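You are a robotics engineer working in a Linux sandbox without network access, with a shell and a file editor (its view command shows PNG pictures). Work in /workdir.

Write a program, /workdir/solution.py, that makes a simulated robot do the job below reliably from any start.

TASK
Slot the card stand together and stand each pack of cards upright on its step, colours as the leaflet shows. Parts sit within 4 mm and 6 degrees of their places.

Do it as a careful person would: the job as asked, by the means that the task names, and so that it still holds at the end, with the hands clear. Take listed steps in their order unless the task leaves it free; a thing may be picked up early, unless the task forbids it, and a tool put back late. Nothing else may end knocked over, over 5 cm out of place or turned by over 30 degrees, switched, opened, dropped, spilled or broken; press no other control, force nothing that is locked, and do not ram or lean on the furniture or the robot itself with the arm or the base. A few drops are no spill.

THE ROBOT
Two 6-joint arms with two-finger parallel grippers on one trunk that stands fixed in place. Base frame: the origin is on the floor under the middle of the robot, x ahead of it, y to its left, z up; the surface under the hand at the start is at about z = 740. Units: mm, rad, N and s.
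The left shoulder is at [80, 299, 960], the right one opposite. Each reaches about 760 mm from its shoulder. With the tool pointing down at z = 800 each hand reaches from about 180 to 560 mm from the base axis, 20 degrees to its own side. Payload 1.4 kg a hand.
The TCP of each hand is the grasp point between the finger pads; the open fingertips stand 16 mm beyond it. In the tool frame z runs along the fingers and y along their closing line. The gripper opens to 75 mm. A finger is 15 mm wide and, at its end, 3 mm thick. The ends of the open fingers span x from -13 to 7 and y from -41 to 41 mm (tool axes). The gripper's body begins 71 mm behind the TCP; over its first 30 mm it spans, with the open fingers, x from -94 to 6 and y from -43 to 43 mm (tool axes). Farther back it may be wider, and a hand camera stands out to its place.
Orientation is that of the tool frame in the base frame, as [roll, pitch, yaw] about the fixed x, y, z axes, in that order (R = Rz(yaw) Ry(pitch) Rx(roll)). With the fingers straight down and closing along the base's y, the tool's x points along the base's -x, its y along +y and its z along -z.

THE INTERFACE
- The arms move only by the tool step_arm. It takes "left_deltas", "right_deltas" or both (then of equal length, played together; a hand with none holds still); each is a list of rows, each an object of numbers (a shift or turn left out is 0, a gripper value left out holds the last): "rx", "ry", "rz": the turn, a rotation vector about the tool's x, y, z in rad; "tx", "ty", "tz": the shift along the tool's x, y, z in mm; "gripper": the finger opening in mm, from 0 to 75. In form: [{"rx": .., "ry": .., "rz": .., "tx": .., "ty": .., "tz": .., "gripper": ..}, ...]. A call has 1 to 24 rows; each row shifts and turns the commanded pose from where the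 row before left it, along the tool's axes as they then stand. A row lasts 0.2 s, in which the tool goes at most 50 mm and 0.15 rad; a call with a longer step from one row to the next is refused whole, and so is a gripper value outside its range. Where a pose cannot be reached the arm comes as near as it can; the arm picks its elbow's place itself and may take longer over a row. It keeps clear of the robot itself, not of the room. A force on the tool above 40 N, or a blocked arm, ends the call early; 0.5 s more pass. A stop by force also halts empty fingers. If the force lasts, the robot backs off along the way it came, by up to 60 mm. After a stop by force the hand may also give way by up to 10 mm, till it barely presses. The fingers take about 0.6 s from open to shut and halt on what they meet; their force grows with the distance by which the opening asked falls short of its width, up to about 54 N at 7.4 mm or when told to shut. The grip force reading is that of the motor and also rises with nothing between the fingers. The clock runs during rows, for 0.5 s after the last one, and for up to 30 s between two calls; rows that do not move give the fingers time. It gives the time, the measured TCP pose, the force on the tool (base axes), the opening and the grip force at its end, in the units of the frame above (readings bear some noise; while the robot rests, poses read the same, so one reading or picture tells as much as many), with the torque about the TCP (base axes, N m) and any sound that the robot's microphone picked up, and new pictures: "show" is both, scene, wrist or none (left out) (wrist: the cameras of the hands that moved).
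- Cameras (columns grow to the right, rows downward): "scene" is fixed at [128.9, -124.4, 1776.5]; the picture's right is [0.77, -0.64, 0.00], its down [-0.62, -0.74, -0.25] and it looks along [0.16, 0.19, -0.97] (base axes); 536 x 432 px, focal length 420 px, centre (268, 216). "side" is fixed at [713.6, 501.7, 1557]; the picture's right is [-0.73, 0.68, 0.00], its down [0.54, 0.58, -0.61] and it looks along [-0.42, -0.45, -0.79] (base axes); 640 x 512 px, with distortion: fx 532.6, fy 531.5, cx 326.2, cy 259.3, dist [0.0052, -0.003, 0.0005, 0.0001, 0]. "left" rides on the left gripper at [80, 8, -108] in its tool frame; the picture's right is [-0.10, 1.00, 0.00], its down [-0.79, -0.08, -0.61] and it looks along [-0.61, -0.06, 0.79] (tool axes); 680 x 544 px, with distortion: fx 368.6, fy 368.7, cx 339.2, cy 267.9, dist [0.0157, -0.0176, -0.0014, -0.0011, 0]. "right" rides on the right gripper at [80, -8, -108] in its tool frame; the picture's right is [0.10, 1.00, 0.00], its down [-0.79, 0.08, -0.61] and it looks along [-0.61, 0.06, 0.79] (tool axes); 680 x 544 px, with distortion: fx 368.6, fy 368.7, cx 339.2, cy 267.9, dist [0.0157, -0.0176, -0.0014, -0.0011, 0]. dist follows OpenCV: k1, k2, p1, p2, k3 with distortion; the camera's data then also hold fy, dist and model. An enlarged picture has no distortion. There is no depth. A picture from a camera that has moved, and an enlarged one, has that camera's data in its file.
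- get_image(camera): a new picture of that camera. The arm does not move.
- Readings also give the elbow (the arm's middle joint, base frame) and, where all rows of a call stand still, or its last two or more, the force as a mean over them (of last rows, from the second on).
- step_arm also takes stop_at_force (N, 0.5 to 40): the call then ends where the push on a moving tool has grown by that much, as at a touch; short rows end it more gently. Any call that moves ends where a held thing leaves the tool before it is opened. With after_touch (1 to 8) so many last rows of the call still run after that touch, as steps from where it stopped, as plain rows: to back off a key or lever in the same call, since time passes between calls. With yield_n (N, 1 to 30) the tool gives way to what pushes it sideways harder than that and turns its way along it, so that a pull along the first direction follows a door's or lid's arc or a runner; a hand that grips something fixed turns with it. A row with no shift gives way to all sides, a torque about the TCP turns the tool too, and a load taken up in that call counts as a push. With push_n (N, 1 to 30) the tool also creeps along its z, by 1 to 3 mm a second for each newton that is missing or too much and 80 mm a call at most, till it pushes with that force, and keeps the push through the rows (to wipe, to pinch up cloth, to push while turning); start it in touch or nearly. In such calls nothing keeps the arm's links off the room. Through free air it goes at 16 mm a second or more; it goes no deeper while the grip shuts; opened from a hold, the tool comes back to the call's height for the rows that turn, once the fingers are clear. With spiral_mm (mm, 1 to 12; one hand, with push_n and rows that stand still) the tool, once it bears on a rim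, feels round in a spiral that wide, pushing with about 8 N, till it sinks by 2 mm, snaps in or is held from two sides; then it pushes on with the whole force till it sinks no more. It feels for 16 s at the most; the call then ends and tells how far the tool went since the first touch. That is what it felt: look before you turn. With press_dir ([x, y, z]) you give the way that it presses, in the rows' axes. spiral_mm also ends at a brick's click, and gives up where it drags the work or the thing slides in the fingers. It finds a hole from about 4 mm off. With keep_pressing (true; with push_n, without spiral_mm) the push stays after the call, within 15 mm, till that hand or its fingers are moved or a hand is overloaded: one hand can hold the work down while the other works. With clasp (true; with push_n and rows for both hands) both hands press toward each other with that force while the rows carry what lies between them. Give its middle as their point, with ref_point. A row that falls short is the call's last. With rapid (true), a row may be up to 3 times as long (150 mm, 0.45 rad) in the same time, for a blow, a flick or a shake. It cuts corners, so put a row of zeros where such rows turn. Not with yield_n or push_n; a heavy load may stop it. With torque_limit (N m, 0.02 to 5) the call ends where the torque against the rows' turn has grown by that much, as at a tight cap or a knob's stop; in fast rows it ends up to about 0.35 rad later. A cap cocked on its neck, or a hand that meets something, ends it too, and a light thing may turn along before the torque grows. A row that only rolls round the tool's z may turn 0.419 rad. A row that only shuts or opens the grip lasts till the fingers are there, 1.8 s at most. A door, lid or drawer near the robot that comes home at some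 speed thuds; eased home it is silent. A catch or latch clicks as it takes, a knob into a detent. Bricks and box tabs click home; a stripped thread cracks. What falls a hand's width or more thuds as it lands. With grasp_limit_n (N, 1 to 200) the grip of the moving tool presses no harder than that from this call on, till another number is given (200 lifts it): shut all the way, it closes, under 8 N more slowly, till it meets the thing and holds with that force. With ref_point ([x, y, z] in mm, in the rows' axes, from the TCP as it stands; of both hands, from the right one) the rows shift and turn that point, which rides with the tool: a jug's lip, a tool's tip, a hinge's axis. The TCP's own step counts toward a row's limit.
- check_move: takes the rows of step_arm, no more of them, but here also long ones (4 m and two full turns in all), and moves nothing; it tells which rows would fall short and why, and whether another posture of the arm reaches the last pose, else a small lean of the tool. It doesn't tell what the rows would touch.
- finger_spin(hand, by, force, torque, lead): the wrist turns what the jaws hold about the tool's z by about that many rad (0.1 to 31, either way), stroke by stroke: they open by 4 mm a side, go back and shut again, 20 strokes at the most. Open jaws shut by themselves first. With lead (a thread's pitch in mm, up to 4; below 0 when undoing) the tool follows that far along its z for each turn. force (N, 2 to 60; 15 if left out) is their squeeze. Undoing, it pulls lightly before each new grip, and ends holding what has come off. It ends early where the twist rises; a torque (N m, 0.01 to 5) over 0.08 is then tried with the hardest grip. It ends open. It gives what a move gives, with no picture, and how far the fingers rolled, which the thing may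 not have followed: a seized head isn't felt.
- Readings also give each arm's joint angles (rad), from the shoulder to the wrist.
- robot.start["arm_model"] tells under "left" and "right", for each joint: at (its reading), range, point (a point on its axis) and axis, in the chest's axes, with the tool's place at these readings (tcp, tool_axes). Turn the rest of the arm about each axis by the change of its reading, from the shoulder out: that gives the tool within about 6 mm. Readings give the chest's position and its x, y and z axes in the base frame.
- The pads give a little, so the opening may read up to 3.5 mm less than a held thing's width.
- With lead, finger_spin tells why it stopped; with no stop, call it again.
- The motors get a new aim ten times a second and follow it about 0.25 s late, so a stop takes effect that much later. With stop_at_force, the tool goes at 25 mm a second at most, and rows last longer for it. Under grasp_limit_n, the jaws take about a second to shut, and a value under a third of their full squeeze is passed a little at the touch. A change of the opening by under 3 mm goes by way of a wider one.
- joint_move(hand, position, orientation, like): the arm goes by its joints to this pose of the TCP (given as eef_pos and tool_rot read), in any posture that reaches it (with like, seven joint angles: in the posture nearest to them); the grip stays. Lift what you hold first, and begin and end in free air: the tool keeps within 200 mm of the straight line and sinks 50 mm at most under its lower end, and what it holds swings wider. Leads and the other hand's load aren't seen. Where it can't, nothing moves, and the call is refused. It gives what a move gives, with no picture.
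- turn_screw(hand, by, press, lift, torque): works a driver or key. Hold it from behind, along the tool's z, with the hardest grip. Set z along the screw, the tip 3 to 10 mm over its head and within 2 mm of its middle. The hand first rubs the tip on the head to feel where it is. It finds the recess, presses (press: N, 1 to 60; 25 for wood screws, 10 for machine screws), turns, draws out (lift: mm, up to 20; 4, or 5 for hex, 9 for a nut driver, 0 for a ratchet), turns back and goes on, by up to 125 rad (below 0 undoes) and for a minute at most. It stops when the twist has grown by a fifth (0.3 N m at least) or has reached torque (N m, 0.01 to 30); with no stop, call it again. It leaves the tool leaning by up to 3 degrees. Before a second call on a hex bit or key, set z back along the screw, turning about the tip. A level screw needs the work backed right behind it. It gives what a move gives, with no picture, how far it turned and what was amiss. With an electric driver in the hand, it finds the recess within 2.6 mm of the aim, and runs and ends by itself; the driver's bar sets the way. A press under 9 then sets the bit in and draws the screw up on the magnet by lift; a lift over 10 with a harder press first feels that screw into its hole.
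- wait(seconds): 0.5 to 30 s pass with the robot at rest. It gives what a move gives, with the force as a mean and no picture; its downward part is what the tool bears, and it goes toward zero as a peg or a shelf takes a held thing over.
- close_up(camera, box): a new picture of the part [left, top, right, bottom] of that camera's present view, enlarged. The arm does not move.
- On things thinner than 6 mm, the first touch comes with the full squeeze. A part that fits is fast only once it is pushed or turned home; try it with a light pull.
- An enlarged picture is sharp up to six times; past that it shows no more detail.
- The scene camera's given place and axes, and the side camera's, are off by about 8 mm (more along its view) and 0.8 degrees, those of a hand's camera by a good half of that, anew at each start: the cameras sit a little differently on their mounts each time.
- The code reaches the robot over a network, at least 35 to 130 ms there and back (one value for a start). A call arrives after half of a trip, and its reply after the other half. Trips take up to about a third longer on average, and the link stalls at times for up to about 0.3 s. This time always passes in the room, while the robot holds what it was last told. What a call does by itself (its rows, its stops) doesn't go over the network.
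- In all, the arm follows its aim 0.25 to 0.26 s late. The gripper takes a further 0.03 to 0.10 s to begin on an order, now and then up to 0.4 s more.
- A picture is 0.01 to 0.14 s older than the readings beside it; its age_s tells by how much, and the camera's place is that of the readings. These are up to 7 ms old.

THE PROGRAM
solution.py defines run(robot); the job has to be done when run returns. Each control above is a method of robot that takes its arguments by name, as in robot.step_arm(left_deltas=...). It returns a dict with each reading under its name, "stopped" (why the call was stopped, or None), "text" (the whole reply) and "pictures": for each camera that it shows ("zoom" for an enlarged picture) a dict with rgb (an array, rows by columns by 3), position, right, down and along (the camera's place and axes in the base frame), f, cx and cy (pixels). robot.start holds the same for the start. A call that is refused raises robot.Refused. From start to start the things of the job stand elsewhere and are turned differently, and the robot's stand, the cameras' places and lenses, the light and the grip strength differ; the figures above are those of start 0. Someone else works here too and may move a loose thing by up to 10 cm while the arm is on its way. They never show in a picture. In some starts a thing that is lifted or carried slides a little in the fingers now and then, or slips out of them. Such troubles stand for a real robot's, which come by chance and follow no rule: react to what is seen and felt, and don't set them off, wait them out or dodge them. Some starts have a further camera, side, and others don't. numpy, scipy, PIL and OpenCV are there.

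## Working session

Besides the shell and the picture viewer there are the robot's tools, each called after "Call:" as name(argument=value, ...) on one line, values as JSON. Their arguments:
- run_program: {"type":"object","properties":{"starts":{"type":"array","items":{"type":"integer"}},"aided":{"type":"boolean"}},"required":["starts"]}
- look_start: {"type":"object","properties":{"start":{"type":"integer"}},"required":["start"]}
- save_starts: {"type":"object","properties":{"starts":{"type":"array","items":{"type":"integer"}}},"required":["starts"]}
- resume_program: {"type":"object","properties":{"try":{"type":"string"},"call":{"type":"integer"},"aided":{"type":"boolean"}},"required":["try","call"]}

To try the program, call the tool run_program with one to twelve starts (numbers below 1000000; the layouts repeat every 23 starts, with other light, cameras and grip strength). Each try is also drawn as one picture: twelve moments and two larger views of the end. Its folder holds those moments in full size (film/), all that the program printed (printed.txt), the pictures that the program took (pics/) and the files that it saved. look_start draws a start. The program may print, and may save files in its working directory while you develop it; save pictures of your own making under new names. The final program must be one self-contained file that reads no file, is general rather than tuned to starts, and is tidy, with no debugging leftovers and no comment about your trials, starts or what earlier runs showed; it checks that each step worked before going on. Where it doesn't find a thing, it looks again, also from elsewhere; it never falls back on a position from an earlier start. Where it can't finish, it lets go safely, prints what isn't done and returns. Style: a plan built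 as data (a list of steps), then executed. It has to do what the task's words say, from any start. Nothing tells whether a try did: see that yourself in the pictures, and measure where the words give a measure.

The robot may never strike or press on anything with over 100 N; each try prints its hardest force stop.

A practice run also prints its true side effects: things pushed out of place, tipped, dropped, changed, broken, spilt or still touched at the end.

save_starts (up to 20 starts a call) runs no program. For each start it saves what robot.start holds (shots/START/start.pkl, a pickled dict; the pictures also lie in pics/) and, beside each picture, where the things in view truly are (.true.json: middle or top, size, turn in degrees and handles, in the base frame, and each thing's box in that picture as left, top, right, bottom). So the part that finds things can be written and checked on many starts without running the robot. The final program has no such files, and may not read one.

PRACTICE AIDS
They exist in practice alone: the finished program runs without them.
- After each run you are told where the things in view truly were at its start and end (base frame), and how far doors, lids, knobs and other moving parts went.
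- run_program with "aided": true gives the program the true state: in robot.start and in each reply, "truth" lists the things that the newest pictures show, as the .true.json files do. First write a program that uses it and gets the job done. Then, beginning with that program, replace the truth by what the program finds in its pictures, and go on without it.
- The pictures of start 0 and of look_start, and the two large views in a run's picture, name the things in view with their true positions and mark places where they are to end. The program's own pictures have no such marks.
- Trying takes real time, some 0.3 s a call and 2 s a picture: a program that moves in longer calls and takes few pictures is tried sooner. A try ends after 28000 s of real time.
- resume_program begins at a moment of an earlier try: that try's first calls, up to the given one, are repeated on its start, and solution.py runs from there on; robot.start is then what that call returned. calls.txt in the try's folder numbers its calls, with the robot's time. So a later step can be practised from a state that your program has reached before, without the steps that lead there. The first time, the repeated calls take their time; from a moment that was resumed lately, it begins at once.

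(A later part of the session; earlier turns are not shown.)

```bash
cd /workdir && cat src/h_parts.py
```

```text
# ---------------------------------------------------------------- fetching a part and putting it in

# How each kind of part is handled. Spots are where the TCP may lie on it, yaws turn the fingers across it, and the
# hand comes from and goes "away". The way in lists offsets from its seat, each with the sideways miss allowed at its
# feet. From there it slides down against what guides it, and is pressed toward a last offset. With its feet below
# "mouth" it has entered, below "home" it is in.
Handling = namedtuple("Handling", "spots yaws away opening lift feet way_in slide pressed mouth home")
HANDLING = {
    CHEEK: Handling(spots=[(26, 0, 104), (42, 0, 127)], yaws=(0, np.pi), away=(-45, 0, 55), opening=44, lift=60,
                    feet=[(-46, 0, -12), (46, 0, -12)], way_in=[((0, 0, 52), 99), ((0, 0, 16), 0.9)],
                    slide=[(0, 0, 1)], pressed=(0, 0, -2), mouth=9, home=3),
    SLAT: Handling(spots=[(0, y, 52) for y in (0, -20, 20, -35, 35)], yaws=(-np.pi / 2, np.pi / 2), away=(0, 0, 74),
                   opening=29, lift=118, feet=[(0, -45, 0), (0, 45, 0)],
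                   way_in=[((-8, 0, 88), 99), ((-7, 0, 66), 3.5), ((-4, 0, 35), 1.4)],
                   slide=[(-3, 0, 21), (3, 0, 16), (2, 0, 1)], pressed=(0, 0, -2), mouth=11, home=4.5),
    PACK: Handling(spots=[(0, y, 75) for y in (0, -15, 15, -30, 30)], yaws=(-np.pi / 2, np.pi / 2), away=(0, 0, 56),
                   opening=40, lift=124, feet=[(0, -45, 0), (0, 45, 0)], way_in=[((-6, 0, 94), 99), ((-3, 0, 72), 2.2)],
                   slide=[(-3, 0, 45), (5, 0, 38), (4, 0, 14)], pressed=(1.5, 0, -2), mouth=25, home=7),
}
MOST_LEAN = 8


def thickness(part):
    return min(part.shape.high - part.shape.low)


def loosened(part):
    """The opening that just frees a part between its neighbours in the stand."""
    return thickness(part) + 6.5


def cheek_seat(side):
    return shift(0, CHEEK_APART * side, 0)


def slat_seat(step):
    return shift(*notch(step)) @ shift(z=-NOTCH_DEPTH)


def pack_seat(step):
    return shift(*notch(step)) @ shift(STEP_RUN / 2, 0, STEP_RISE + NOTCH_DEPTH)


def within_reach(arm, frame, grasp, most=25, pivot=0.0):
    """The tool pose for a grasp, leaned toward the robot about a height on the part as far as the arm is too short."""
    tools = np.array([frame @ shift(z=pivot) @ rot_y(-lean * DEG) @ shift(z=-pivot) @ grasp
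                      for lean in np.arange(0, most + 0.1, 0.5)])
    slack = leeway(backward(arm.side, tools @ inverse(arm.correction(arm.posture(tools[0])))))
    return tools[np.argmax(np.minimum(slack, 0.06))]


def way_at_tray(arm, part, grasp):
    """Tool poses clear of a part and just over it, then holding it: in its holder and on the way out."""
    handling = HANDLING[part.shape]
    poses = [within_reach(arm, part.pose @ shift(*np.multiply(handling.away, share)), grasp, pivot=grasp[2, 3] - 16)
             for share in (1.0, 0.7)]
    poses.append(within_reach(arm, part.pose, grasp, MOST_LEAN))
    return poses + [within_reach(arm, part.pose @ shift(z=height), grasp) for height in (14, 32, handling.lift)]


def over_seat(arm, seat, grasp, offset):
    """The tool pose that holds a part at an offset from its seat; the higher it is, the more it may lean."""
    return within_reach(arm, seat @ shift(*offset), grasp, np.interp(offset[2], (0, 35, 70), (2, 7, 20)))


def choose_grasp(bench, arm, part, seat):
    """The handiest grasp with which the arm can both draw the part from its tray and put it into its seat."""
    handling = HANDLING[part.shape]
    options = list(product(enumerate(handling.spots), handling.yaws, range(-10, 66, 5)))
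    grasps = np.array([shift(*spot) @ rot_z(yaw) @ DOWN @ rot_y(-tilt * DEG) for (_, spot), yaw, tilt in options])
    slack = leeway(backward(arm.side, np.array([seat, seat @ shift(z=40)])[:, None] @ grasps)).min(0)
    costs = [0.6 * index + abs(tilt - 15) / 12 for (index, _), _, tilt in options] + 12 * np.maximum(0.35 - slack, 0)
    stations = [(0, 0, 0), *dict(handling.way_in), handling.slide[0]]
    obstacles, best = FIXTURES + bench.things(part), (20, None)
    for index in np.argsort(costs):
        grasp, cost = grasps[index], costs[index]
        if cost > best[0]:
            break
        way_out = way_at_tray(arm, part, grasp)
        way_in = [over_seat(arm, seat, grasp, offset) for offset in stations]
        leans = [np.linalg.norm(turn_vector(inverse(part.pose @ grasp) @ tool)) / DEG for tool in way_out]
        reach = min(leeway(arm.posture(tool)) for tool in way_out + way_in)
        palm = [Body("palm", shape, part.pose @ grasp) for shape in (hand_shape(0, False), LINKS[5])]
        if reach > -0.03 and room(part.studs(), palm) > 8:
            free = min(12, *arm.room(way_out, obstacles, handling.opening),
                       *arm.room(way_in, obstacles, loosened(part)))
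            cost += 25 * max(0.1 - reach, 0) + (12 - free) / 8 + 0.4 * leans[2] + 0.1 * max(leans) + 99 * (free < 0.2)
            if cost < best[0]:
                best = (cost, grasp)
                best += (index, reach, free)  #D
    if best[1] is None:
        raise Trouble(f"the {arm.name} hand has no grasp for the {part.name}")
    log('  grasp', options[best[2]], 'slack %.2f reach %.2f cost %.1f' % (slack[best[2]], best[3], best[0]), 'free', round(best[4], 1))  #D
    return best[1]


def pinch(arm, part, tool):
    """Come down astride a part and shut the fingers on it."""
    opening = arm.opening
    arm.settle(tool, within=3.5, tries=2)
    arm.grip(0)
    log('  gripped', arm.opening, 'q', arm.joints)  #D
    if not -3.5 < arm.opening - thickness(part) < 2:
        arm.let_go(opening)
        raise Trouble(f"the fingers missed the {part.name}")


def fetch(bench, arm, part, grasp):
    """Draw a part up out of its tray."""
    tray = bench.holders[part][0]
    arm.travel(way_at_tray(arm, part, grasp)[0], bench.obstacles(arm), HANDLING[part.shape].opening)
    bench.locate(arm, tray, part)
    arm.settle(way_at_tray(arm, part, grasp)[1], within=4.0, tries=2)
    bench.locate(arm, tray, part)
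    astride, *way_out = way_at_tray(arm, part, grasp)[2:]
    pinch(arm, part, astride)
    part.pose = astride @ inverse(grasp)
    tray.remove(part)
    arm.take(part)
    for tool, stride in zip(way_out, (2.0, 3.0, 8.0)):
        arm.glide(tool, stride)


def offsets(bench, part, seat):
    """How far each of a part's two feet is from its place in the stand."""
    feet = np.array(HANDLING[part.shape].feet)
    return carry(inverse(bench.base.pose @ seat) @ part.pose, feet) - feet


def watch(bench, arm, part, seat, mm=2.0, degrees=1.0):
    """Tell from the other hand's camera how a part stands to its seat; it may have slid down in the fingers."""
    helper = bench.other(arm)
    bodies = [body for body in bench.stand if body is not part]
    low = part.shape.studs[part.shape.studs[:, 2] < 95]
    marks = BASE.studs if part.shape is CHEEK else carry(seat @ shift(-15, 0, -45), low)
    view = helper.look(np.r_[carry(part.pose, low), carry(bench.base.pose, marks)], 8 + 2 * mm)
    loose = [on_table(bodies, 1.5, 0.7), Play([part], shift(*part.middle()[:3, 3]), (mm, mm, 2 * mm), degrees)]
    sway = Play([view], bench.base.pose @ seat, 0.6, 0.25)
    if min(match([view], bodies + [part], loose, [sway], arm.bodies(), [bodies, [part]])) < FAIR_MATCH:
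        raise Trouble(f"the {part.name} or the stand is not seen where it should be")
    helper.saw_itself(view, sway.doubt)
    if arm.held:
        log('   hold moved', twist(inverse(arm.tool() @ arm.hold) @ part.pose) / SIX, 'base', bench.base.pose[:2, 3], round(yaw_of(bench.base.pose) / DEG, 2))  #D
        arm.take(part)
    log('  watch', twist(inverse(bench.base.pose @ seat) @ part.pose) / SIX, 'F', arm.force)  #D
    return offsets(bench, part, seat)


def is_seated(bench, part, seat):
    return np.abs(offsets(bench, part, seat)).max() < 10


def rests_within(bench, arm, part, seat, sideways):
    """Whether a part that was just watched is home and, if it is a pack, within so many mm sideways of its place.

    Cheeks and slats are guided by their slots. A camera judges distance least well, so a pack is taken to lie where
    its line of sight meets the step.
    """
    heights = offsets(bench, part, seat)[:, 2]
    if np.abs(heights).max() > HANDLING[part.shape].home or not is_seated(bench, part, seat):
        return False
    if part.shape is not PACK:
        return True
    sight = part.middle()[:3, 3] - bench.other(arm).camera.pose[:3, 3]
    part.pose = shift(*-heights.min() * sight / sight[2]) @ part.pose
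    if arm.held:
        arm.take(part)
    log('  rests', twist(inverse(bench.base.pose @ seat) @ part.pose) / SIX)  #D
    return abs(offsets(bench, part, seat)[:, 1].mean()) < sideways


def post_helper(bench, arm, part, seat):
    """Put the other hand where its camera sees the held part go in, from the front."""
    helper, seat = bench.other(arm), bench.base.pose @ seat
    ends = [(0, 0, 0), HANDLING[part.shape].way_in[0][0]]
    tools = [over_seat(arm, seat, inverse(arm.hold), offset) for offset in ends]
    points = np.concatenate([carry(tool @ arm.hold, part.shape.studs[part.shape.studs[:, 2] < 95]) for tool in tools])
    avoid = [body for tool in tools for body in arm.bodies(tool) + [Body("part", part.shape, tool @ arm.hold)]]
    bearing = yaw_of(seat) + np.pi - helper.side * 40 * DEG
    helper.travel(bench.viewpoint(helper, points, bearing, 32 * DEG, 340, avoid), bench.obstacles(helper), 75)
    bench.locate(helper, bench.stand)


def insert(bench, arm, part, seat):
    """Steer a held part into its seat by eye, and press it home."""
    handling, feet = HANDLING[part.shape], partial(watch, bench, arm, part, seat)

    def at(*offset):
        return over_seat(arm, bench.base.pose @ seat, inverse(arm.hold), offset)

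    def steer(offset, allowed):
        for _ in range(5):
            arm.settle(at(*offset), within=max(1.6 * allowed, 2.2), tries=3)
            miss = feet() - offset
            if np.abs(miss[:, :2]).max() < allowed and np.abs(miss[:, 2]).max() < 2 + allowed:
                return

    def enters():
        steer(*handling.way_in[-1])
        for offset in handling.slide:
            arm.glide(at(*offset), 1.5)
        return feet()[:, 2].max() < handling.mouth

    def comes_home():
        for newtons, share in ((2.5, 0.5), (5.0, 0.7), (8.0, 1.0)):
            arm.press(at(*handling.pressed), newtons)
            if feet()[:, 2].max() < share * handling.home:
                return True
        return False

    if not is_seated(bench, part, seat):
        arm.travel(at(*handling.way_in[0][0]), bench.obstacles(arm))
        feet(5.0, 2.0)
        for offset, allowed in handling.way_in[1:-1]:
            steer(offset, allowed)
        if not any(enters() and comes_home() for _ in range(6)):
            raise Trouble(f"the {part.name} does not go in")
    for sideways in (1.2, 1.4, 1.7, 2.0):
        if rests_within(bench, arm, part, seat, sideways):
            return
        arm.settle(at(0, 0, 5), tries=1)
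        comes_home()


def release(arm, group):
    """Let go of the held part, which from now on belongs to a group, and draw the hand away."""
    part = arm.held
    group.append(part)
    arm.let_go(loosened(part))
    arm.glide(way_at_tray(arm, part, inverse(arm.hold))[0], 3.0)


def take_again(bench, arm, part):
    """Take hold once more of a part that is in the stand but not in its place."""
    arm.travel(way_at_tray(arm, part, inverse(arm.hold))[0], bench.obstacles(arm), loosened(part))
    pinch(arm, part, part.pose @ inverse(arm.hold))
    bench.stand.remove(part)
    arm.take(part)


def find_fallen(bench, arm, part, seat):
    """Look for a part that has slipped out: it can be taken up again from its holder or from its seat."""
    tray, holder = bench.holders[part]
    bench.park(bench.other(arm))
    for group, place in ((tray, holder), (bench.stand, seat)):
        part.pose = group[0].pose @ place
        view = bench.look_over(arm, group, part)
        if match([view], [part], [on_table([part], 3, 1)], others=bench.things())[0] > GOOD_MATCH:
            group.append(part)
            return
    raise Trouble(f"the {part.name} has slipped out and is neither in its holder nor in its seat")


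def install(bench, shape, number):
    """Fetch a part, put it into its seat, let go and see that it stays there."""
    arm, part, seat = bench.jobs[shape][number]
    if part is not arm.held and part not in bench.things():
        find_fallen(bench, arm, part, seat)
    if part is not arm.held and part not in bench.stand:
        fetch(bench, arm, part, choose_grasp(bench, arm, part, bench.base.pose @ seat))
    post_helper(bench, arm, part, seat)
    for again, sideways in enumerate((2.2, 2.7, 3.5)):
        if again:
            take_again(bench, arm, part)
        if arm.held:
            insert(bench, arm, part, seat)
            release(arm, bench.stand)
        watch(bench, arm, part, seat)
        if rests_within(bench, arm, part, seat, sideways):
            x, y, _ = offsets(bench, part, seat).mean(0) * (shape is PACK)
            part.pose = bench.base.pose @ seat @ shift(np.clip(x, -1.5, 1.5), y)
            return
    raise Trouble(f"the {part.name} does not stay in its place")
```

```bash
cd /workdir && cat src/f_bench.py src/i_plan.py
```

```text
# ---------------------------------------------------------------- knowing where things are

def grid_places(xs, ys):
    return np.stack(np.meshgrid(xs, ys, 0.0), -1).reshape(-1, 3)


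def on_table(group, mm, degrees):
    """The play of a group that may slide and turn on a level surface."""
    return Play(group, shift(*group[0].pose[:3, 3]), (mm, mm, 0.01), (0.001, 0.001, degrees))


class Bench:
    """The robot and what it knows of the things on the table."""

    def __init__(self, robot):
        self.arms = [Arm(robot, "left"), Arm(robot, "right")]
        self.scene = Camera(robot, "scene")
        self.groups = kit()
        self.stand, self.base = self.groups["stand"], self.groups["stand"][0]
        self.holders = {part: (group, inverse(group[0].pose) @ part.pose)
                        for group in self.groups.values() for part in group[1:]}
        self.found, self.just_found = [], []
        self.overviews, self.jobs = [], {}

    def other(self, arm):
        return self.arms[arm is self.arms[0]]

    def arm_beside(self, group):
        return self.arms[int(group[0].pose[1, 3] < self.base.pose[1, 3])]

    def things(self, *but):
        return [body for group in self.found for body in group if body not in but]

    def obstacles(self, arm, *but):
        other = self.other(arm)
        unknown = [UNSEEN] if len(self.found) < len(self.groups) else []
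        return FIXTURES + unknown + self.things(*but) + other.bodies() + ([other.held] if other.held else [])

    def park(self, *arms):
        """Draw the given arms, or both, back from the table."""
        for arm in arms or self.arms:
            tool = shift(250, 460 * arm.side, 1070 if arm.held else 1030) @ rot_z(0.5 * arm.side) @ rot_y(-0.35) @ DOWN
            if np.linalg.norm(arm.posture(tool) - arm.joints) > 0.15:
                arm.travel(tool, self.obstacles(arm))

    def lookouts(self):
        """Cameras to seek with, one after the other, each with the places it overlooks and its doubt in degrees."""
        self.park()
        yield self.scene, grid_places(np.arange(240, 900, 8.0), np.arange(-520, 521, 8.0)), 0.8
        for arm, y in product([arm for arm in self.arms if not arm.held], (80, 300)):
            places = grid_places(np.arange(330, 670, 6.0), arm.side * np.arange(y - 130, y + 130, 6.0))
            self.park(self.other(arm))
            arm.travel(self.viewpoint(arm, places + (0, 0, TABLE), np.pi, 50 * DEG, 560), self.obstacles(arm), 75)
            yield arm, places, arm.calibration.guess(arm.joints)[1][3:].max() / DEG

    def find(self, group):
        """Seek a group all over the table: from above, and failing that with the hands."""
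        home, things = poses(group), self.things(*group)
        yaws = (np.arange(-180, 180, 5) if group is self.stand else np.arange(-48, 49, 4)) * DEG
        for camera, places, tilt in self.lookouts():
            others = things + [body for arm in self.arms if arm is not camera for body in arm.bodies()]
            whole, results = camera.look(), [(0, home)]
            places = places[whole.shows(places + (0, 0, TABLE + 10), others)]
            places = places[room(places[:, None] + (0, 0, TABLE + 10), things) > 50]
            for move in sweep(whole, group, places, yaws) if len(places) else ():
                put(group, move @ home)
                view = camera.look(studs_of(group))
                if group == [self.base]:
                    self.face_base(view)
                lens = Play([view], shift(*group[0].pose[:3, 3]), (0.01, 0.01, 12), (tilt, tilt, 0.001))
                share, = match([view], group, [on_table(group, 6, 3)], [lens], others, least=250)
                results.append((share, poses(group)))
                if share > CLEAR_MATCH:
                    break
            share, frames = max(results, key=lambda result: result[0])
            put(group, frames if share > FAIR_MATCH else home)
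            if share > FAIR_MATCH:
                self.found = [known for known in self.found if known is not group] + [group]
                self.just_found.append(group)
                return
        raise Trouble(f"the {group[0].name} is not to be seen")

    def face_base(self, view):
        """Of the base's four like-looking turns, take the one whose slots lie on the dark ones in the view."""
        floors = [(x, y, 0) for front, back in TABS for x in np.arange(front + 2, back - 1) for y in (-45, 45)]
        home, results = self.base.pose, []
        for quarter in range(4):
            self.base.pose = home @ rot_z(quarter * np.pi / 2)
            search([view], [self.base], on_table(self.stand, 6, 3))
            results.append((view.read(view.tone, view.project(carry(self.base.pose, floors))).mean(), self.base.pose))
        self.base.pose = min(results, key=lambda result: result[0])[1]

    def survey(self):
        """Find everything from above, and tell from that how the scene camera truly sits."""
        leaflet, groups = self.groups["leaflet"], [self.groups["pack tray"], self.groups["slat tray"], self.stand]
        for group in (leaflet, *groups):
            self.find(group)
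        self.park()
        self.overviews = [self.scene.look(studs_of(group)) for group in groups]
        lens = Play([self.scene, *self.overviews], shift(*self.base.pose[:3, 3]), (0.01, 0.01, 12), (0.8, 0.8, 0.001))
        match(self.overviews, self.things(*leaflet), [on_table(group, 2, 1) for group in groups], [lens], judged=groups)

    def colour_of(self, part):
        """The colour of a pack's plain top, or of a slat's faces."""
        levels = [(0, 90.2)] if part.shape is PACK else [(x, z) for x in (-3.2, 3.2) for z in range(30, 82, 5)]
        points = [(x, y, z) for x, z in levels for y in range(-55, 56, 5)]
        return colour(self.overviews, carry(part.pose, points), self.things())

    def viewpoint(self, arm, points, bearing, height, distance, avoid=None):
        """A tool pose from which the hand's camera sees the points, near a given bearing, height angle and distance."""
        middle = (points.min(0) + points.max(0)) / 2
        strays = RANDOM.normal(size=(1500, 4)) * RANDOM.uniform(0, 1.6, (1500, 1))
        strays = strays[np.argsort(np.linalg.norm(strays, axis=1))]
        view = arm.camera.whole
        view.riders = arm.riders(75)
        obstacles = FIXTURES + self.things() + avoid if avoid else self.obstacles(arm)
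        for around, above, away, roll in (bearing, height, distance, 0) + strays * (18 * DEG, 10 * DEG, 45, 25 * DEG):
            view.pose = (shift(*middle) @ rot_z(around) @ rot_y(-np.pi / 2 - above) @ shift(z=-away)
                         @ rot_z(roll - np.pi / 2) @ rot_x(-15 * DEG))
            tool = view.pose @ inverse(arm.mount)
            if (leeway(backward(arm.side, tool)) > 0.18 and arm.room(tool, obstacles, 75) > 50
                    and len(view.shows(points, ())) > 0.85 * len(points)):
                log('   viewpoint', arm.name, round(around / DEG), round(above / DEG), round(away), round(roll / DEG))  #D
                return tool
        raise Trouble(f"the {arm.name} hand finds no place to look from")

    def look_over(self, arm, group, part=None):
        """Look at a group, or a part of it, from a distance, which teaches the arm where it truly is."""
        points = (part or group[0]).studs()
        home = shoulder(arm.side) - points.mean(0)
        arm.travel(self.viewpoint(arm, points, np.arctan2(home[1], home[0]), 55 * DEG, 380), self.obstacles(arm), 75)
        return self.locate(arm, group)

    def fit_mount(self, arm):
        """Find where the hand's camera sits by the look of its own fingers."""
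        views, hands = [], []
        for index, opening in enumerate((18, 44, 75)):
            arm.grip(opening)
            shape = hand_shape(round(arm.opening, 1))
            views.append(arm.look(carry(arm.tool(), shape.edges[:, :2].reshape(-1, 3)), 35))
            apart = arm.mount @ shift(3000 * index) @ inverse(arm.mount)
            views[-1].pose, views[-1].riders = apart @ arm.mount, []
            hands.append(Body("fingers", Shape(box(-60, -59, 0, 1, -90, -89), edges=shape.edges), apart))
        if match(views, hands, [Play(views, arm.mount, (3, 3, 7), 0.0001)])[0] < FAIR_MATCH:
            raise Trouble(f"the {arm.name} camera does not see its fingers")
        log('   mount', arm.name, (views[0].pose - arm.mount)[:3, 3])  #D
        arm.mount = views[0].pose

    def locate(self, arm, group, part=None, slid=1.0):
        """Tell from the hand's own camera where the tool is with respect to a group, and how a part stands in it.

        A doubtful result means that the group has been moved, unless it has only just been found there.
        """
        view, singled = arm.look(), [[part]] if part else []
        doubt = arm.calibration.guess(arm.joints)[1]
        hand = Play([view], arm.tool(), doubt[:3] + 1.5, doubt[3:] / DEG + 0.3)
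        loose = [hand, on_table(group, slid, slid / 2)] + [on_table(single, 1.0, 0.5) for single in singled]
        tight = [on_table(known, 1.0, 0.4) for known in self.found if known is not group]
        bodies = self.things(*self.groups["leaflet"])
        home = poses(bodies)
        shares = match([view], bodies, loose, tight, self.other(arm).bodies(), [group] + singled)
        surprise = np.linalg.norm(twist(inverse(arm.tool()) @ view.pose @ inverse(arm.mount)) / hand.sigma)
        log('   located', arm.name, 'moved', twist(inverse(arm.tool()) @ view.pose @ inverse(arm.mount)) / SIX, 'prior', hand.sigma / SIX, np.array(shares))  #D
        doubtful = (shares[0] < GOOD_MATCH or surprise > 3.5) and group not in self.just_found
        if doubtful or min(shares) < FAIR_MATCH:
            put(bodies, home)
            raise Lost(group, part if shares[0] > GOOD_MATCH else None)
        arm.saw_itself(view, hand.doubt)
        return view


# ---------------------------------------------------------------- the plan

Step = namedtuple("Step", "words action arguments")


def get_bearings(bench):
    """Find the things, and teach each arm where its camera and its tool truly are."""
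    bench.survey()
    for name in ("slat tray", "pack tray"):
        arm = bench.arm_beside(bench.groups[name])
        bench.fit_mount(arm)
        bench.overviews.append(bench.look_over(arm, bench.groups[name]))
        bench.look_over(arm, bench.stand)
        bench.park(arm)


def leaflet_views(bench, points):
    """Enlarged views of some points on the leaflet: from above, and then from each hand."""
    yield bench.scene.look(points, 30)
    for arm in bench.arms:
        bench.park(bench.other(arm))
        arm.travel(bench.viewpoint(arm, points, np.pi - arm.side * 25 * DEG, 40 * DEG, 420), bench.obstacles(arm), 75)
        yield arm.look(points, 60)


def read_leaflet(bench, packs):
    """The packs in the order of the stripes in the leaflet's view from above, which runs from front to back."""
    sheet, tints = bench.groups["leaflet"][0].pose, np.array([bench.colour_of(pack) for pack in packs])
    tints = unit(tints - tints.mean(0))
    for view in leaflet_views(bench, carry(sheet, LEAFLET_STRIPES.reshape(-1, 3))):
        readings = []
        for height in range(-36, 45, 2):
            stripes = np.array([colour([view], row, ()) for row in carry(sheet @ shift(z=height), LEAFLET_STRIPES)])
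            stripes -= stripes.mean(0)
            order = linear_sum_assignment(-stripes @ tints.T)[1]
            readings.append((np.sum(stripes * tints[order]), np.sum(unit(stripes) * tints[order], 1), order))
        _, likeness, order = max(readings, key=lambda reading: reading[0])
        log('  colours', likeness, order, 'height', 2 * np.argmax([r[0] for r in readings]) - 36, 'best', round(_), 'rival', round(max([0] + [r[0] for r in readings if np.any(r[2] != order)])))  #D
        if likeness.min() > 0.9:
            return [packs[index] for index in order]
    raise Lost(bench.groups["leaflet"])


def sort_parts(bench):
    """Give every part its arm and its seat: the teal slat goes in front, the packs as the leaflet's colours run."""
    trays = [bench.groups["pack tray"], bench.groups["slat tray"]]
    packs, slats = read_leaflet(bench, trays[0][2:]), trays[1][2:]
    teal = min(slats, key=lambda slat: bench.colour_of(slat)[0])
    slats.sort(key=lambda slat: slat is not teal)
    arms = [bench.arm_beside(tray) for tray in trays]
    bench.jobs = {CHEEK: [(arm, tray[1], cheek_seat(arm.side)) for arm, tray in zip(arms, trays)],
                  SLAT: [(arms[1], slat, slat_seat(step)) for step, slat in enumerate(slats)],
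                  PACK: [(arms[0], pack, pack_seat(step)) for step, pack in enumerate(packs)]}


def look_at_packs(bench, arm):
    """Look at the finished stand from the front. Gives each pack's shift and turn from its place."""
    _, packs, seats = zip(*bench.jobs[PACK])
    points, bearing = studs_of(bench.stand), yaw_of(bench.base.pose) + np.pi - arm.side * 40 * DEG
    arm.travel(bench.viewpoint(arm, points, bearing, 32 * DEG, 370), bench.obstacles(arm), 75)
    put(packs, bench.base.pose @ np.array(seats))
    bench.locate(arm, bench.stand)
    view, places = arm.look(points), [pack.middle() for pack in packs]
    leans = [Play([pack], pack.pose @ shift(z=15), (0.7, 1.5, 0.01), (0.001, 5, 0.5)) for pack in packs]
    shares = match([view], bench.stand, [Play([view], bench.base.pose, 2.0, 0.5), *leans], judged=list(zip(packs)))
    log('  inspect', np.array(shares), '\n', np.array([twist(inverse(place) @ pack.middle()) / SIX for place, pack in zip(places, packs)]))  #D
    if min(shares) < FAIR_MATCH:
        raise Trouble(f"no pack is seen standing on step {np.argmin(shares) + 1}")
    return np.array([twist(inverse(place) @ pack.middle()) for place, pack in zip(places, packs)])


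def right_pack(bench, arm, step):
    """Push a pack that has tipped forward upright again, with the shut fingertips."""
    def at(x, z, hand):
        return bench.base.pose @ pack_seat(step) @ shift(x, 0, z) @ hand

    hands = np.array([rot_z(-arm.side * yaw * DEG) @ rot_y(-tilt * DEG) @ DOWN @ shift(z=-16)
                      for yaw, tilt in product((0, 15, 30), (45, 55))])
    hand = hands[np.argmax(np.minimum(leeway(backward(arm.side, at(-45, 110, hands))), 0.3))]
    arm.travel(at(-45, 110, hand), bench.obstacles(arm), 0)
    bench.locate(arm, bench.stand)
    arm.settle(at(-34, 79, hand), within=2.5)
    arm.glide(at(-12, 79, hand), 1.0)
    arm.glide(at(-45, 110, hand))


def inspect(bench):
    """See that every pack stands upright in its place, and right any that has tipped."""
    helper = bench.other(bench.jobs[PACK][0][0])
    bench.park(bench.other(helper))
    for _ in range(6):
        errors = look_at_packs(bench, helper)
        if errors[:, 4].min() > -4.5 * DEG:
            break
        right_pack(bench, helper, errors[:, 4].argmin())
    wrong = np.any(np.linalg.norm(errors.reshape(-1, 2, 3), axis=2) > (4, 6 * DEG), 1)
    if wrong.any():
        raise Trouble(f"the pack on step {wrong.argmax() + 1} is out of its place")


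def make_plan():
    """The leaflet's steps in their order: the base, the cheeks, the slats and the packs, from the front to the back."""
    return [Step("find the things and read the leaflet", get_bearings, ()),
            Step("sort the parts", sort_parts, ()),
            Step("set out the base", set_out_base, ()),
            *[Step(f"slot in cheek {k + 1}", install, (CHEEK, k)) for k in range(2)],
            *[Step(f"slot in slat {k + 1}", install, (SLAT, k)) for k in range(6)],
            *[Step(f"stand its pack on step {k + 1}", install, (PACK, k)) for k in range(5)],
            Step("see that all is in place", inspect, ()),
            Step("draw the hands back", Bench.park, ())]


# ---------------------------------------------------------------- carrying out the plan

def back_off(bench, arm):
    """Raise a hand till it is clear of everything. A part comes along, unless it is in its seat."""
    if arm.held is bench.base:
        put_down(arm, standing(bench.base))
    for _, part, seat in bench.jobs[arm.held.shape] if arm.held else ():
        if part is arm.held and is_seated(bench, part, seat):
            release(arm, bench.stand)
    if arm.shut and not arm.held:
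        arm.let_go(arm.opening + 7)
    for _ in range(4):
        if arm.room(arm.tool(), bench.things()) < 15:
            arm.glide(within_reach(arm, shift(*arm.tool()[:3, 3]) @ shift(z=30), pose(arm.tool())))


def take_stock(bench, trouble):
    """Get clear after a trouble, and find again what has moved."""
    for arm in bench.arms:
        back_off(bench, arm)
    if isinstance(trouble, Lost):
        bench.find(trouble.group)
    elif isinstance(trouble, Slipped) and trouble.body is bench.base:
        bench.base.pose = standing(bench.base)
        bench.find(bench.stand)


def put_back(bench, arm):
    """Stand the held part in its holder again, feeling for the gap."""
    part, (tray, holder) = arm.held, bench.holders[arm.held]
    home, across = tray[0].pose @ holder, np.eye(3)[np.argmin(part.shape.high - part.shape.low)]

    def at(aside, height):
        return within_reach(arm, home @ shift(*aside * across) @ shift(z=height), inverse(arm.hold))

    arm.travel(at(0, HANDLING[part.shape].lift), bench.obstacles(arm))
    for aside in (0, 2, -2, 4, -4, 6, -6):
        arm.settle(at(aside, 34), within=2.0, tries=2)
        arm.glide(at(aside, 0))
        log('  put back', aside, twist(inverse(home) @ part.pose) / SIX, arm.force)  #D
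        if part.pose[2, 3] < home[2, 3] + 9:
            break
    release(arm, tray)


def stand_down(bench):
    """Give up safely: nothing stays in the hands, and they are drawn back."""
    for arm in bench.arms:
        back_off(bench, arm)
        if arm.held:
            put_back(bench, arm)
    bench.park()


def carry_out(robot, bench, step):
    """Do a step, and try it again after a trouble. Gives the last trouble if it cannot be done."""
    trouble, bench.just_found = None, []
    for _ in range(6):
        try:
            if trouble:
                take_stock(bench, trouble)
            step.action(bench, *step.arguments)
            return None
        except (Trouble, robot.Refused) as new:
            log('TROUBLE', new)  #D
            print(f"While trying to {step.words}: {new}")
            trouble = new
    return trouble


def run(robot):
    bench, plan = Bench(robot), make_plan()
    for index, step in enumerate(plan):
        log('STEP', step.words)  #D
        trouble = carry_out(robot, bench, step)
        if trouble:
            carry_out(robot, bench, Step("let go", stand_down, ()))
            print(f"Stopped because {trouble}. Not done: {'; '.join(rest.words for rest in plan[index:])}.")
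            log('NOT DONE', trouble)  #D
            return
    print("The stand is slotted together and every pack stands on its step.")
```

```bash
cd /workdir && cat src/a_geom.py src/b_kit.py src/g_base.py
```

```text
"""Slot the card stand together and stand each pack of cards on its step.

Things are found by fitting the edges of their shapes to the pictures. One hand carries a part while the other hand's
camera watches it go in. The plan is a list of steps (see make_plan); each step checks its result and is tried again
after a trouble.
"""
from collections import namedtuple
from functools import lru_cache, partial
from itertools import product

import cv2
import numpy as np
from scipy.optimize import linear_sum_assignment
from scipy.sparse.csgraph import dijkstra
from scipy.spatial.transform import Rotation

DEG = np.pi / 180
RANDOM = np.random.default_rng(0)


# ---------------------------------------------------------------- poses

def turn(vector):
    return cv2.Rodrigues(np.asarray(vector, float))[0]


def turn_vector(matrix):
    return Rotation.from_matrix(matrix[:3, :3]).as_rotvec()


def pose(rotation=None, place=(0, 0, 0)):
    result = np.eye(4)
    result[:3, 3] = place
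    if rotation is not None:
        result[:3, :3] = rotation[:3, :3]
    return result


def shift(x=0.0, y=0.0, z=0.0):
    return pose(None, (x, y, z))


def rot_x(angle):
    return pose(turn((angle, 0, 0)))


def rot_y(angle):
    return pose(turn((0, angle, 0)))


def rot_z(angle):
    return pose(turn((0, 0, angle)))


def inverse(frame):
    return pose(frame[:3, :3].T, -frame[:3, :3].T @ frame[:3, 3])


def carry(frame, points):
    return np.asarray(points, float) @ frame[:3, :3].T + frame[:3, 3]


def spread(frames, points):
    """The points carried by each of an array of frames."""
    return points @ np.swapaxes(frames[..., :3, :3], -1, -2) + frames[..., None, :3, 3]


def yaw_of(frame):
    return np.arctan2(frame[1, 0], frame[0, 0])


def wrap(angle):
    return (angle + np.pi) % (2 * np.pi) - np.pi


def unit(vectors):
    return vectors / np.maximum(np.linalg.norm(vectors, axis=-1, keepdims=True), 1e-9)


def twist(frame):
    """Shift and turn of a pose as six numbers."""
    return np.r_[frame[:3, 3], turn_vector(frame)]


def untwist(six):
    return pose(turn(six[3:]), six[:3])


# ---------------------------------------------------------------- solids

class Prism:
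    """An outline, with holes, drawn out along one axis. The outline uses the other two axes in their order."""

    def __init__(self, axis, low, high, outline, *holes):
        self.axis, self.flat = axis, [k for k in range(3) if k != axis]
        self.loops = [np.array(loop, float) for loop in (outline, *holes)]
        self.low = self.lift(self.loops[0].min(0)[None], low)[0]
        self.high = self.lift(self.loops[0].max(0)[None], high)[0]
        self.cell = max(0.25, np.ptp(self.loops[0], axis=0).max() / 700)
        cells = [np.round((loop - self.low[self.flat]) / self.cell * 16).astype(np.int32) for loop in self.loops]
        mask = np.zeros(cells[0].max(0)[::-1] // 16 + 2, np.uint8)
        cv2.fillPoly(mask, cells, 1, shift=4)
        self.solid = cv2.erode(mask, np.ones((3, 3), np.uint8)).astype(bool)
        self.gaps = (cv2.distanceTransform(1 - mask, cv2.DIST_L2, 3) * self.cell).astype(np.float16)

    def lift(self, points, level):
        result = np.full((len(points), 3), float(level))
        result[:, self.flat] = points
        return result

    def cells(self, points):
        cell = np.round((points - self.low)[..., self.flat] / self.cell).astype(int)
        return cell[..., 1], cell[..., 0]

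    def edges(self):
        """Start, end and the two face normals of every sharp edge."""
        found = []
        ends = (self.low[self.axis], self.high[self.axis])
        for index, loop in enumerate(self.loops):
            after = np.roll(loop, -1, 0)
            sense = np.sign(np.sum(loop[:, 0] * after[:, 1] - loop[:, 1] * after[:, 0])) * (-1 if index else 1)
            side = self.lift(unit(after - loop)[:, ::-1] * (sense, -sense), 0)
            for level, way in zip(ends, (-1, 1)):
                found.append(np.stack([self.lift(loop, level), self.lift(after, level),
                                       self.lift(loop * 0, way), side], 1))
            before = np.roll(side, 1, 0)
            sharp = np.sum(side * before, 1) < 0.75
            found.append(np.stack([self.lift(loop, ends[0]), self.lift(loop, ends[1]), before, side], 1)[sharp])
        return np.concatenate(found)

    def hides(self, eye, points):
        """Which of the points' lines of sight pass through the prism."""
        ray = eye - points
        ray[np.abs(ray) < 1e-9] = 1e-9
        first, second = (self.low + 0.05 - points) / ray, (self.high - 0.05 - points) / ray
        enter = np.maximum(np.minimum(first, second).max(1), 0)
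        leave = np.minimum(np.maximum(first, second).min(1), 1)
        hidden = leave > enter
        if hidden.any():
            share = enter[hidden, None] + (leave - enter)[hidden, None] * np.linspace(0, 1, 9)
            spots = points[hidden, None] + share[..., None] * ray[hidden, None]
            hidden[hidden] = self.solid[self.cells(spots)].any(1)
        return hidden

    def distance(self, points):
        nearest = np.clip(points, self.low, self.high)
        return np.hypot(np.linalg.norm(points - nearest, axis=-1), self.gaps[self.cells(nearest)])


def rectangle(u0, u1, v0, v1):
    return [(u0, v0), (u1, v0), (u1, v1), (u0, v1)]


def box(x0, x1, y0, y1, z0, z1):
    return Prism(2, z0, z1, rectangle(x0, x1, y0, y1))


def corner(u, v, radius, quarter):
    """A rounded corner about (u, v); quarter 0 faces +u +v and the others follow anticlockwise."""
    angles = (quarter + np.linspace(0, 1, 5)) * np.pi / 2
    return list(zip(u + radius * np.cos(angles), v + radius * np.sin(angles)))


class Shape:
    """A rigid thing made of prisms. Its edges are sought in pictures; its studs stand for it in tests for room.

    An edge whose second face normal is zero is a light line printed on the first face.
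    """

    def __init__(self, *prisms, edges=None):
        self.prisms = prisms
        outline = np.concatenate([prism.edges() for prism in prisms])
        self.edges = outline if edges is None else edges
        self.low = np.min([prism.low for prism in prisms], 0)
        self.high = np.max([prism.high for prism in prisms], 0)
        studs = np.concatenate([np.linspace(a, b, int(np.linalg.norm(b - a) / 18) + 2) for a, b in outline[:, :2]])
        self.studs = studs[np.unique(np.floor(studs / 8), axis=0, return_index=True)[1]]


class Body:
    """A shape at a pose."""

    def __init__(self, name, shape, frame=None):
        self.name, self.shape = name, shape
        self.pose = np.eye(4) if frame is None else frame

    def middle(self):
        return self.pose @ shift(*(self.shape.low + self.shape.high) / 2)

    def studs(self):
        return carry(self.pose, self.shape.studs)

    def hides(self, eye, points):
        back = inverse(self.pose)
        eye, points = carry(back, eye), carry(back, points)
        return np.any([prism.hides(eye, points) for prism in self.shape.prisms], 0)


def poses(movers):
    return np.array([mover.pose for mover in movers])


def put(movers, frames):
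    for mover, frame in zip(movers, frames):
        mover.pose = frame


def studs_of(bodies):
    return np.concatenate([body.studs() for body in bodies])


def room(points, bodies, most=60.0):
    """The least distance from each set of points to the bodies, up to a limit."""
    flat = points.reshape(-1, 3)
    least = np.full(len(flat), most)
    squares = np.einsum("ij,ij->i", flat, flat)
    for body in bodies:
        middle, radius = body.middle()[:3, 3], np.linalg.norm(body.shape.high - body.shape.low) / 2 + most
        near = np.flatnonzero(squares - 2 * flat @ middle < radius ** 2 - middle @ middle)
        local = carry(inverse(body.pose), flat[near])
        keep = np.all((local > body.shape.low - most) & (local < body.shape.high + most), 1)
        near, local = near[keep], local[keep]
        for prism in body.shape.prisms if len(near) else ():
            least[near] = np.minimum(least[near], prism.distance(local))
    return least.reshape(points.shape[:-1]).min(-1)


# ---------------------------------------------------------------- the kit
# In every part's frame x runs from the stand's front to its back, y to the left and z up.

TABLE = 740.0
BASE_TOP = 18.5
STEP_RUN, STEP_RISE = 21.0, 26.0
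FIRST_NOTCH = (-52.5, 15.0)
NOTCH_HALF, NOTCH_DEPTH, CHAMFER = 3.3, 14.0, 1.5
CHEEK_APART = 45.0
TABS, TAB_DEPTH = ((-56.0, -36.0), (18.0, 56.0)), 12.0


def notch(step):
    """The middle of the floor of a cheek's notch."""
    return np.array([FIRST_NOTCH[0] + step * STEP_RUN, 0.0, FIRST_NOTCH[1] + step * STEP_RISE])


def cheek_shape():
    outline = [(-66, 0), (-66, FIRST_NOTCH[1] + NOTCH_DEPTH)]
    for x, _, z in map(notch, range(6)):
        front, back, low, high = x - NOTCH_HALF, x + NOTCH_HALF, z + NOTCH_DEPTH, min(z + NOTCH_DEPTH + STEP_RISE, 169)
        outline += [(front - CHAMFER, low), (front, low - CHAMFER), (front, z), (back, z),
                    (back, high - CHAMFER), (back + CHAMFER, high)]
    outline += [(66, 169), (66, 0)]
    for front, back in TABS[::-1]:
        outline += [(back, 0), (back, CHAMFER - TAB_DEPTH), (back - CHAMFER, -TAB_DEPTH),
                    (front + CHAMFER, -TAB_DEPTH), (front, CHAMFER - TAB_DEPTH), (front, 0)]
    return Shape(Prism(1, -3, 3, outline))


def slat_shape():
    outline = corner(70, 79, 5, 0) + corner(-70, 79, 5, 1) + corner(-70, 5, 5, 2)
    for y in (-CHEEK_APART, CHEEK_APART):
        right, left = y - NOTCH_HALF, y + NOTCH_HALF
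        outline += [(right - CHAMFER, 0), (right, CHAMFER), (right, NOTCH_DEPTH), (left, NOTCH_DEPTH),
                    (left, CHAMFER), (left + CHAMFER, 0)]
    return Shape(Prism(0, -3, 3, outline + corner(70, 5, 5, 3)))


def base_shape():
    outline = corner(72, 77, 8, 0) + corner(-72, 77, 8, 1) + corner(-72, -77, 8, 2) + corner(72, -77, 8, 3)
    slots = [rectangle(front - 0.3, back + 0.3, y - NOTCH_HALF, y + NOTCH_HALF)
             for y in (-CHEEK_APART, CHEEK_APART) for front, back in TABS]
    return Shape(Prism(2, -BASE_TOP, 0, outline, *slots))


def leaflet_shape():
    """A sheet ruled into eight panels; it stands on its lower edge, with its face toward -x."""
    sheet = box(0, 1, -209, 209, 0, 297)
    rules = [((0, y, 4), (0, y, 266)) for y in range(-200, 201, 100)]
    rules += [((0, -200, z), (0, 200, z)) for z in (135, 266)]
    for frame in (rectangle(-209, 209, 0, 297), rectangle(-195, -105, 17, 102)):
        rules += [((0, *frame[k - 1]), (0, *frame[k])) for k in range(4)]
    return Shape(sheet, edges=np.array([(*ends, (-1, 0, 0), (-1, 0, 0)) for ends in rules], float))


def pack_shape():
    """A block with a light border printed on its front."""
    block, frame = box(-6, 6, -63.3, 63.3, 0.3, 90), rectangle(-58.2, 58.2, 4.7, 85.7)
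    border = [((-6.3, *frame[k - 1]), (-6.3, *frame[k]), (-1, 0, 0), (0, 0, 0)) for k in range(4)]
    return Shape(block, edges=np.r_[block.edges(), border])


CHEEK, SLAT, BASE, LEAFLET, PACK = cheek_shape(), slat_shape(), base_shape(), leaflet_shape(), pack_shape()
WEIGHTS = {BASE: 3.0, CHEEK: 0.5, SLAT: 0.45, PACK: 0.8}
LEAFLET_LEAN = 28.5 * DEG
LEAFLET_STRIPES = np.array([[(0, y, 37 + 11.3 * step) for y in range(-175, -124, 5)] for step in range(5)])


def filled_tray(name, shape, count, pitch, row, block_top, cheek_row):
    """A tray, its cheek and its row of parts from the front to the back, as they come."""
    floor, places = 8, (np.arange(count) - (count - 1) / 2) * pitch
    rim = Prism(2, 0, 13.5, rectangle(-130, 130, -115, 115), rectangle(-127.2, 127.2, -112.2, 112.2))
    faces = (places[:, None] + np.array([-1, 1]) * (shape.high[0] + 1)).ravel()
    blocks = [box(*span, row - 30, row + 30, floor, block_top)
              for span in np.r_[faces[0] - 8, faces, faces[-1] + 8].reshape(-1, 2)]
    bars = [box(-60, 60, cheek_row + y, cheek_row + y + 8, floor, 31) for y in (-12, 4)]
    tray = Shape(rim, *blocks, *bars, box(-128, 128, -113, 113, 0, floor - 0.1), edges=Shape(rim, *blocks, *bars).edges)
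    return [Body(name + " tray", tray), Body("cheek", CHEEK, shift(0, cheek_row, floor + TAB_DEPTH)),
            *[Body(name, shape, shift(x, row, floor)) for x in places]]


def kit():
    """The loose things on the table, each as a list: first what stands on the table, then what that carries."""
    groups = {"slat tray": filled_tray("slat", SLAT, 6, 40, -30.2, 24, 88),
              "pack tray": filled_tray("pack", PACK, 5, 49, 36.2, 27.5, -80),
              "stand": [Body("base", BASE, shift(z=BASE_TOP))],
              "leaflet": [Body("leaflet", LEAFLET, rot_y(LEAFLET_LEAN))]}
    for group in groups.values():
        for body in group:
            body.pose = shift(z=TABLE) @ body.pose
    return groups


# ---------------------------------------------------------------- setting out the base

def between(start, end, mm, degrees):
    """Level poses from one to another, in steps of at most so many mm and degrees; poses as (x, y, yaw)."""
    count = int(max(np.hypot(*(end - start)[:2]) / mm, abs(end[2] - start[2]) / (degrees * DEG))) + 1
    return np.linspace(start, end, count + 1)[1:]


def base_pose(spot):
    return shift(spot[0], spot[1], TABLE + BASE_TOP) @ rot_z(spot[2])


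def standing(body):
    """The pose of a body when it stands on the table right below where it is."""
    return shift(*body.pose[:2, 3], TABLE - body.shape.low[2]) @ rot_z(yaw_of(body.pose))


def put_down(arm, frame):
    """Lower the held body to a pose on the table close by, let go and rise."""
    body = arm.held
    arm.settle(frame @ shift(z=8) @ inverse(arm.hold), within=4.0, tries=2)
    arm.press(frame @ shift(z=-2) @ inverse(arm.hold), WEIGHTS[body.shape])
    arm.let_go(42)
    body.pose = standing(body)
    arm.glide(shift(z=55) @ arm.tool())


def base_spots(bench):
    """Places where the base has room to turn, and the one where both hands reach it best."""
    trays = [bench.groups[name][0] for name in ("slat tray", "pack tray")]
    middle = np.mean([tray.pose[:2, 3] for tray in trays], 0)
    rows = [grid_places(x, middle[1] + np.arange(-90, 91, 3.0)) for x in (max(middle[0] - 95, 360), middle[0])]
    hubs = [row[room(row[:, None] + (0, 0, TABLE + 10), trays, 200.0).argmax()] for row in rows]
    rooms = room(spread(np.array(list(map(base_pose, rows[0]))), BASE.studs), bench.things(bench.base))
    return hubs, rows[0][np.argmin(np.abs(rows[0][:, 1] + 15) - 10 * np.minimum(rooms, 35))]


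def plan_base_move(bench, hubs, goal):
    """The arm and grasp that bring the base nearest to its goal in one go, and the base's way."""
    start = np.r_[bench.base.pose[:2, 3], yaw_of(bench.base.pose)]
    holds = [(37, 20, 0), (37, 5, 1), (37, 35, 1), (-46, 12, 6)]
    options = []
    for hub, yaw in product(hubs, (start[2], start[2] - 2 * np.pi * np.sign(start[2]))):
        stops = [np.r_[start[:2], yaw], *([np.r_[hub[:2], yaw], hub] if abs(yaw) > 15 * DEG else []), goal]
        way = np.concatenate([stops[:1]] + [between(a, b, 15, 7) for a, b in zip(stops, stops[1:])])
        frames = np.array(list(map(base_pose, way)))
        left = np.hypot(*(way - goal)[:, :2].T) / 15 + np.abs(way[:, 2]) / (7 * DEG)
        left += 8 * (left > 0.5) + 0.1 * np.arange(len(way))
        for arm, side, flip, (x, tilt, cost) in product(bench.arms, (-1, 1), (0, np.pi), holds):
            grasp = shift(x, 67.7 * side, -9.5) @ rot_z(flip) @ DOWN @ rot_y(-tilt * DEG) @ shift(z=-16)
            tools = np.r_[[frames[0] @ shift(z=70)], frames] @ grasp
            slack = np.minimum.accumulate(leeway(backward(arm.side, tools)))[1:]
            costs = (left + cost + 6 * np.maximum(0.4 - slack, 0))[slack > 0.14]
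            if len(costs) > 2:
                options.append((costs, arm, grasp, frames))
    best = (np.inf,)
    for costs, arm, grasp, frames in sorted(options, key=lambda option: option[0].min()):
        if costs.min() < best[0]:
            rooms = arm.room(frames[:len(costs)] @ grasp, FIXTURES[1:] + bench.things(bench.base), 42)
            rooms = np.minimum.accumulate(rooms)
            costs = (costs + np.maximum(40 - rooms, 0) / 6)[rooms > 15]
            if len(costs) > 2 and costs[-1] < best[0]:
                best = (costs[-1], arm, grasp, frames[:len(costs)])
    if len(best) == 1:
        raise Trouble("no hand can take hold of the base")
    log('  base plan', best[0], best[2][:3, 3], 'from', start / (1, 1, DEG), 'goal', goal)  #D
    return best[1:]


def take_base(bench, arm, grasp):
    """Pinch the base's margin, with one fingertip in a long slot."""
    base = bench.base
    bench.park(bench.other(arm))
    arm.travel(base.pose @ shift(z=60) @ grasp, bench.obstacles(arm), 42)
    bench.locate(arm, bench.stand)
    for _ in range(8):
        arm.settle(base.pose @ shift(z=15) @ grasp, within=2.0, tries=3)
        bench.locate(arm, bench.stand)
        miss = twist(inverse(base.pose @ shift(z=15) @ grasp) @ arm.tool())
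        log('  base aim', miss / SIX)  #D
        if abs(miss[1] - 16 * miss[3]) < 0.9 and np.linalg.norm(miss[:3]) < 4 and np.linalg.norm(miss[3:]) < 2 * DEG:
            arm.glide(base.pose @ shift(z=-2) @ grasp, 1.0)
            bench.locate(arm, bench.stand)
            log('  base dip', twist(inverse(base.pose) @ arm.tool() @ inverse(grasp)) / SIX)  #D
            if (arm.tool() @ inverse(grasp))[2, 3] < base.pose[2, 3] + 4:
                arm.grip(0)
                log('  base grip', arm.opening)  #D
                if 31 < arm.opening < 39:
                    return arm.take(base)
                arm.grip(42)
    raise Trouble("the fingers did not get hold of the base")


def set_out_base(bench):
    """Lay the base between the trays with its front to the robot, where both hands can work on it."""
    base = bench.base
    for _ in range(6):
        hubs, goal = base_spots(bench)
        if np.hypot(*(base.pose[:2, 3] - goal[:2])) < 18 and abs(yaw_of(base.pose)) < 7 * DEG:
            return
        arm, grasp, way = plan_base_move(bench, hubs, goal)
        take_base(bench, arm, grasp)
        arm.settle(shift(z=12) @ arm.tool(), within=4.0, tries=2)
        arm.run([arm.posture(frame @ shift(z=12) @ inverse(arm.hold)) for frame in way[1:]])
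        put_down(arm, way[-1])
        bench.locate(arm, bench.stand, slid=4.0)
        log('  base now', base.pose[:3, 3], yaw_of(base.pose) / DEG, 'wanted', way[-1][:3, 3], yaw_of(way[-1]) / DEG)  #D
    raise Trouble("the base does not lie where the hands can work on it")
```

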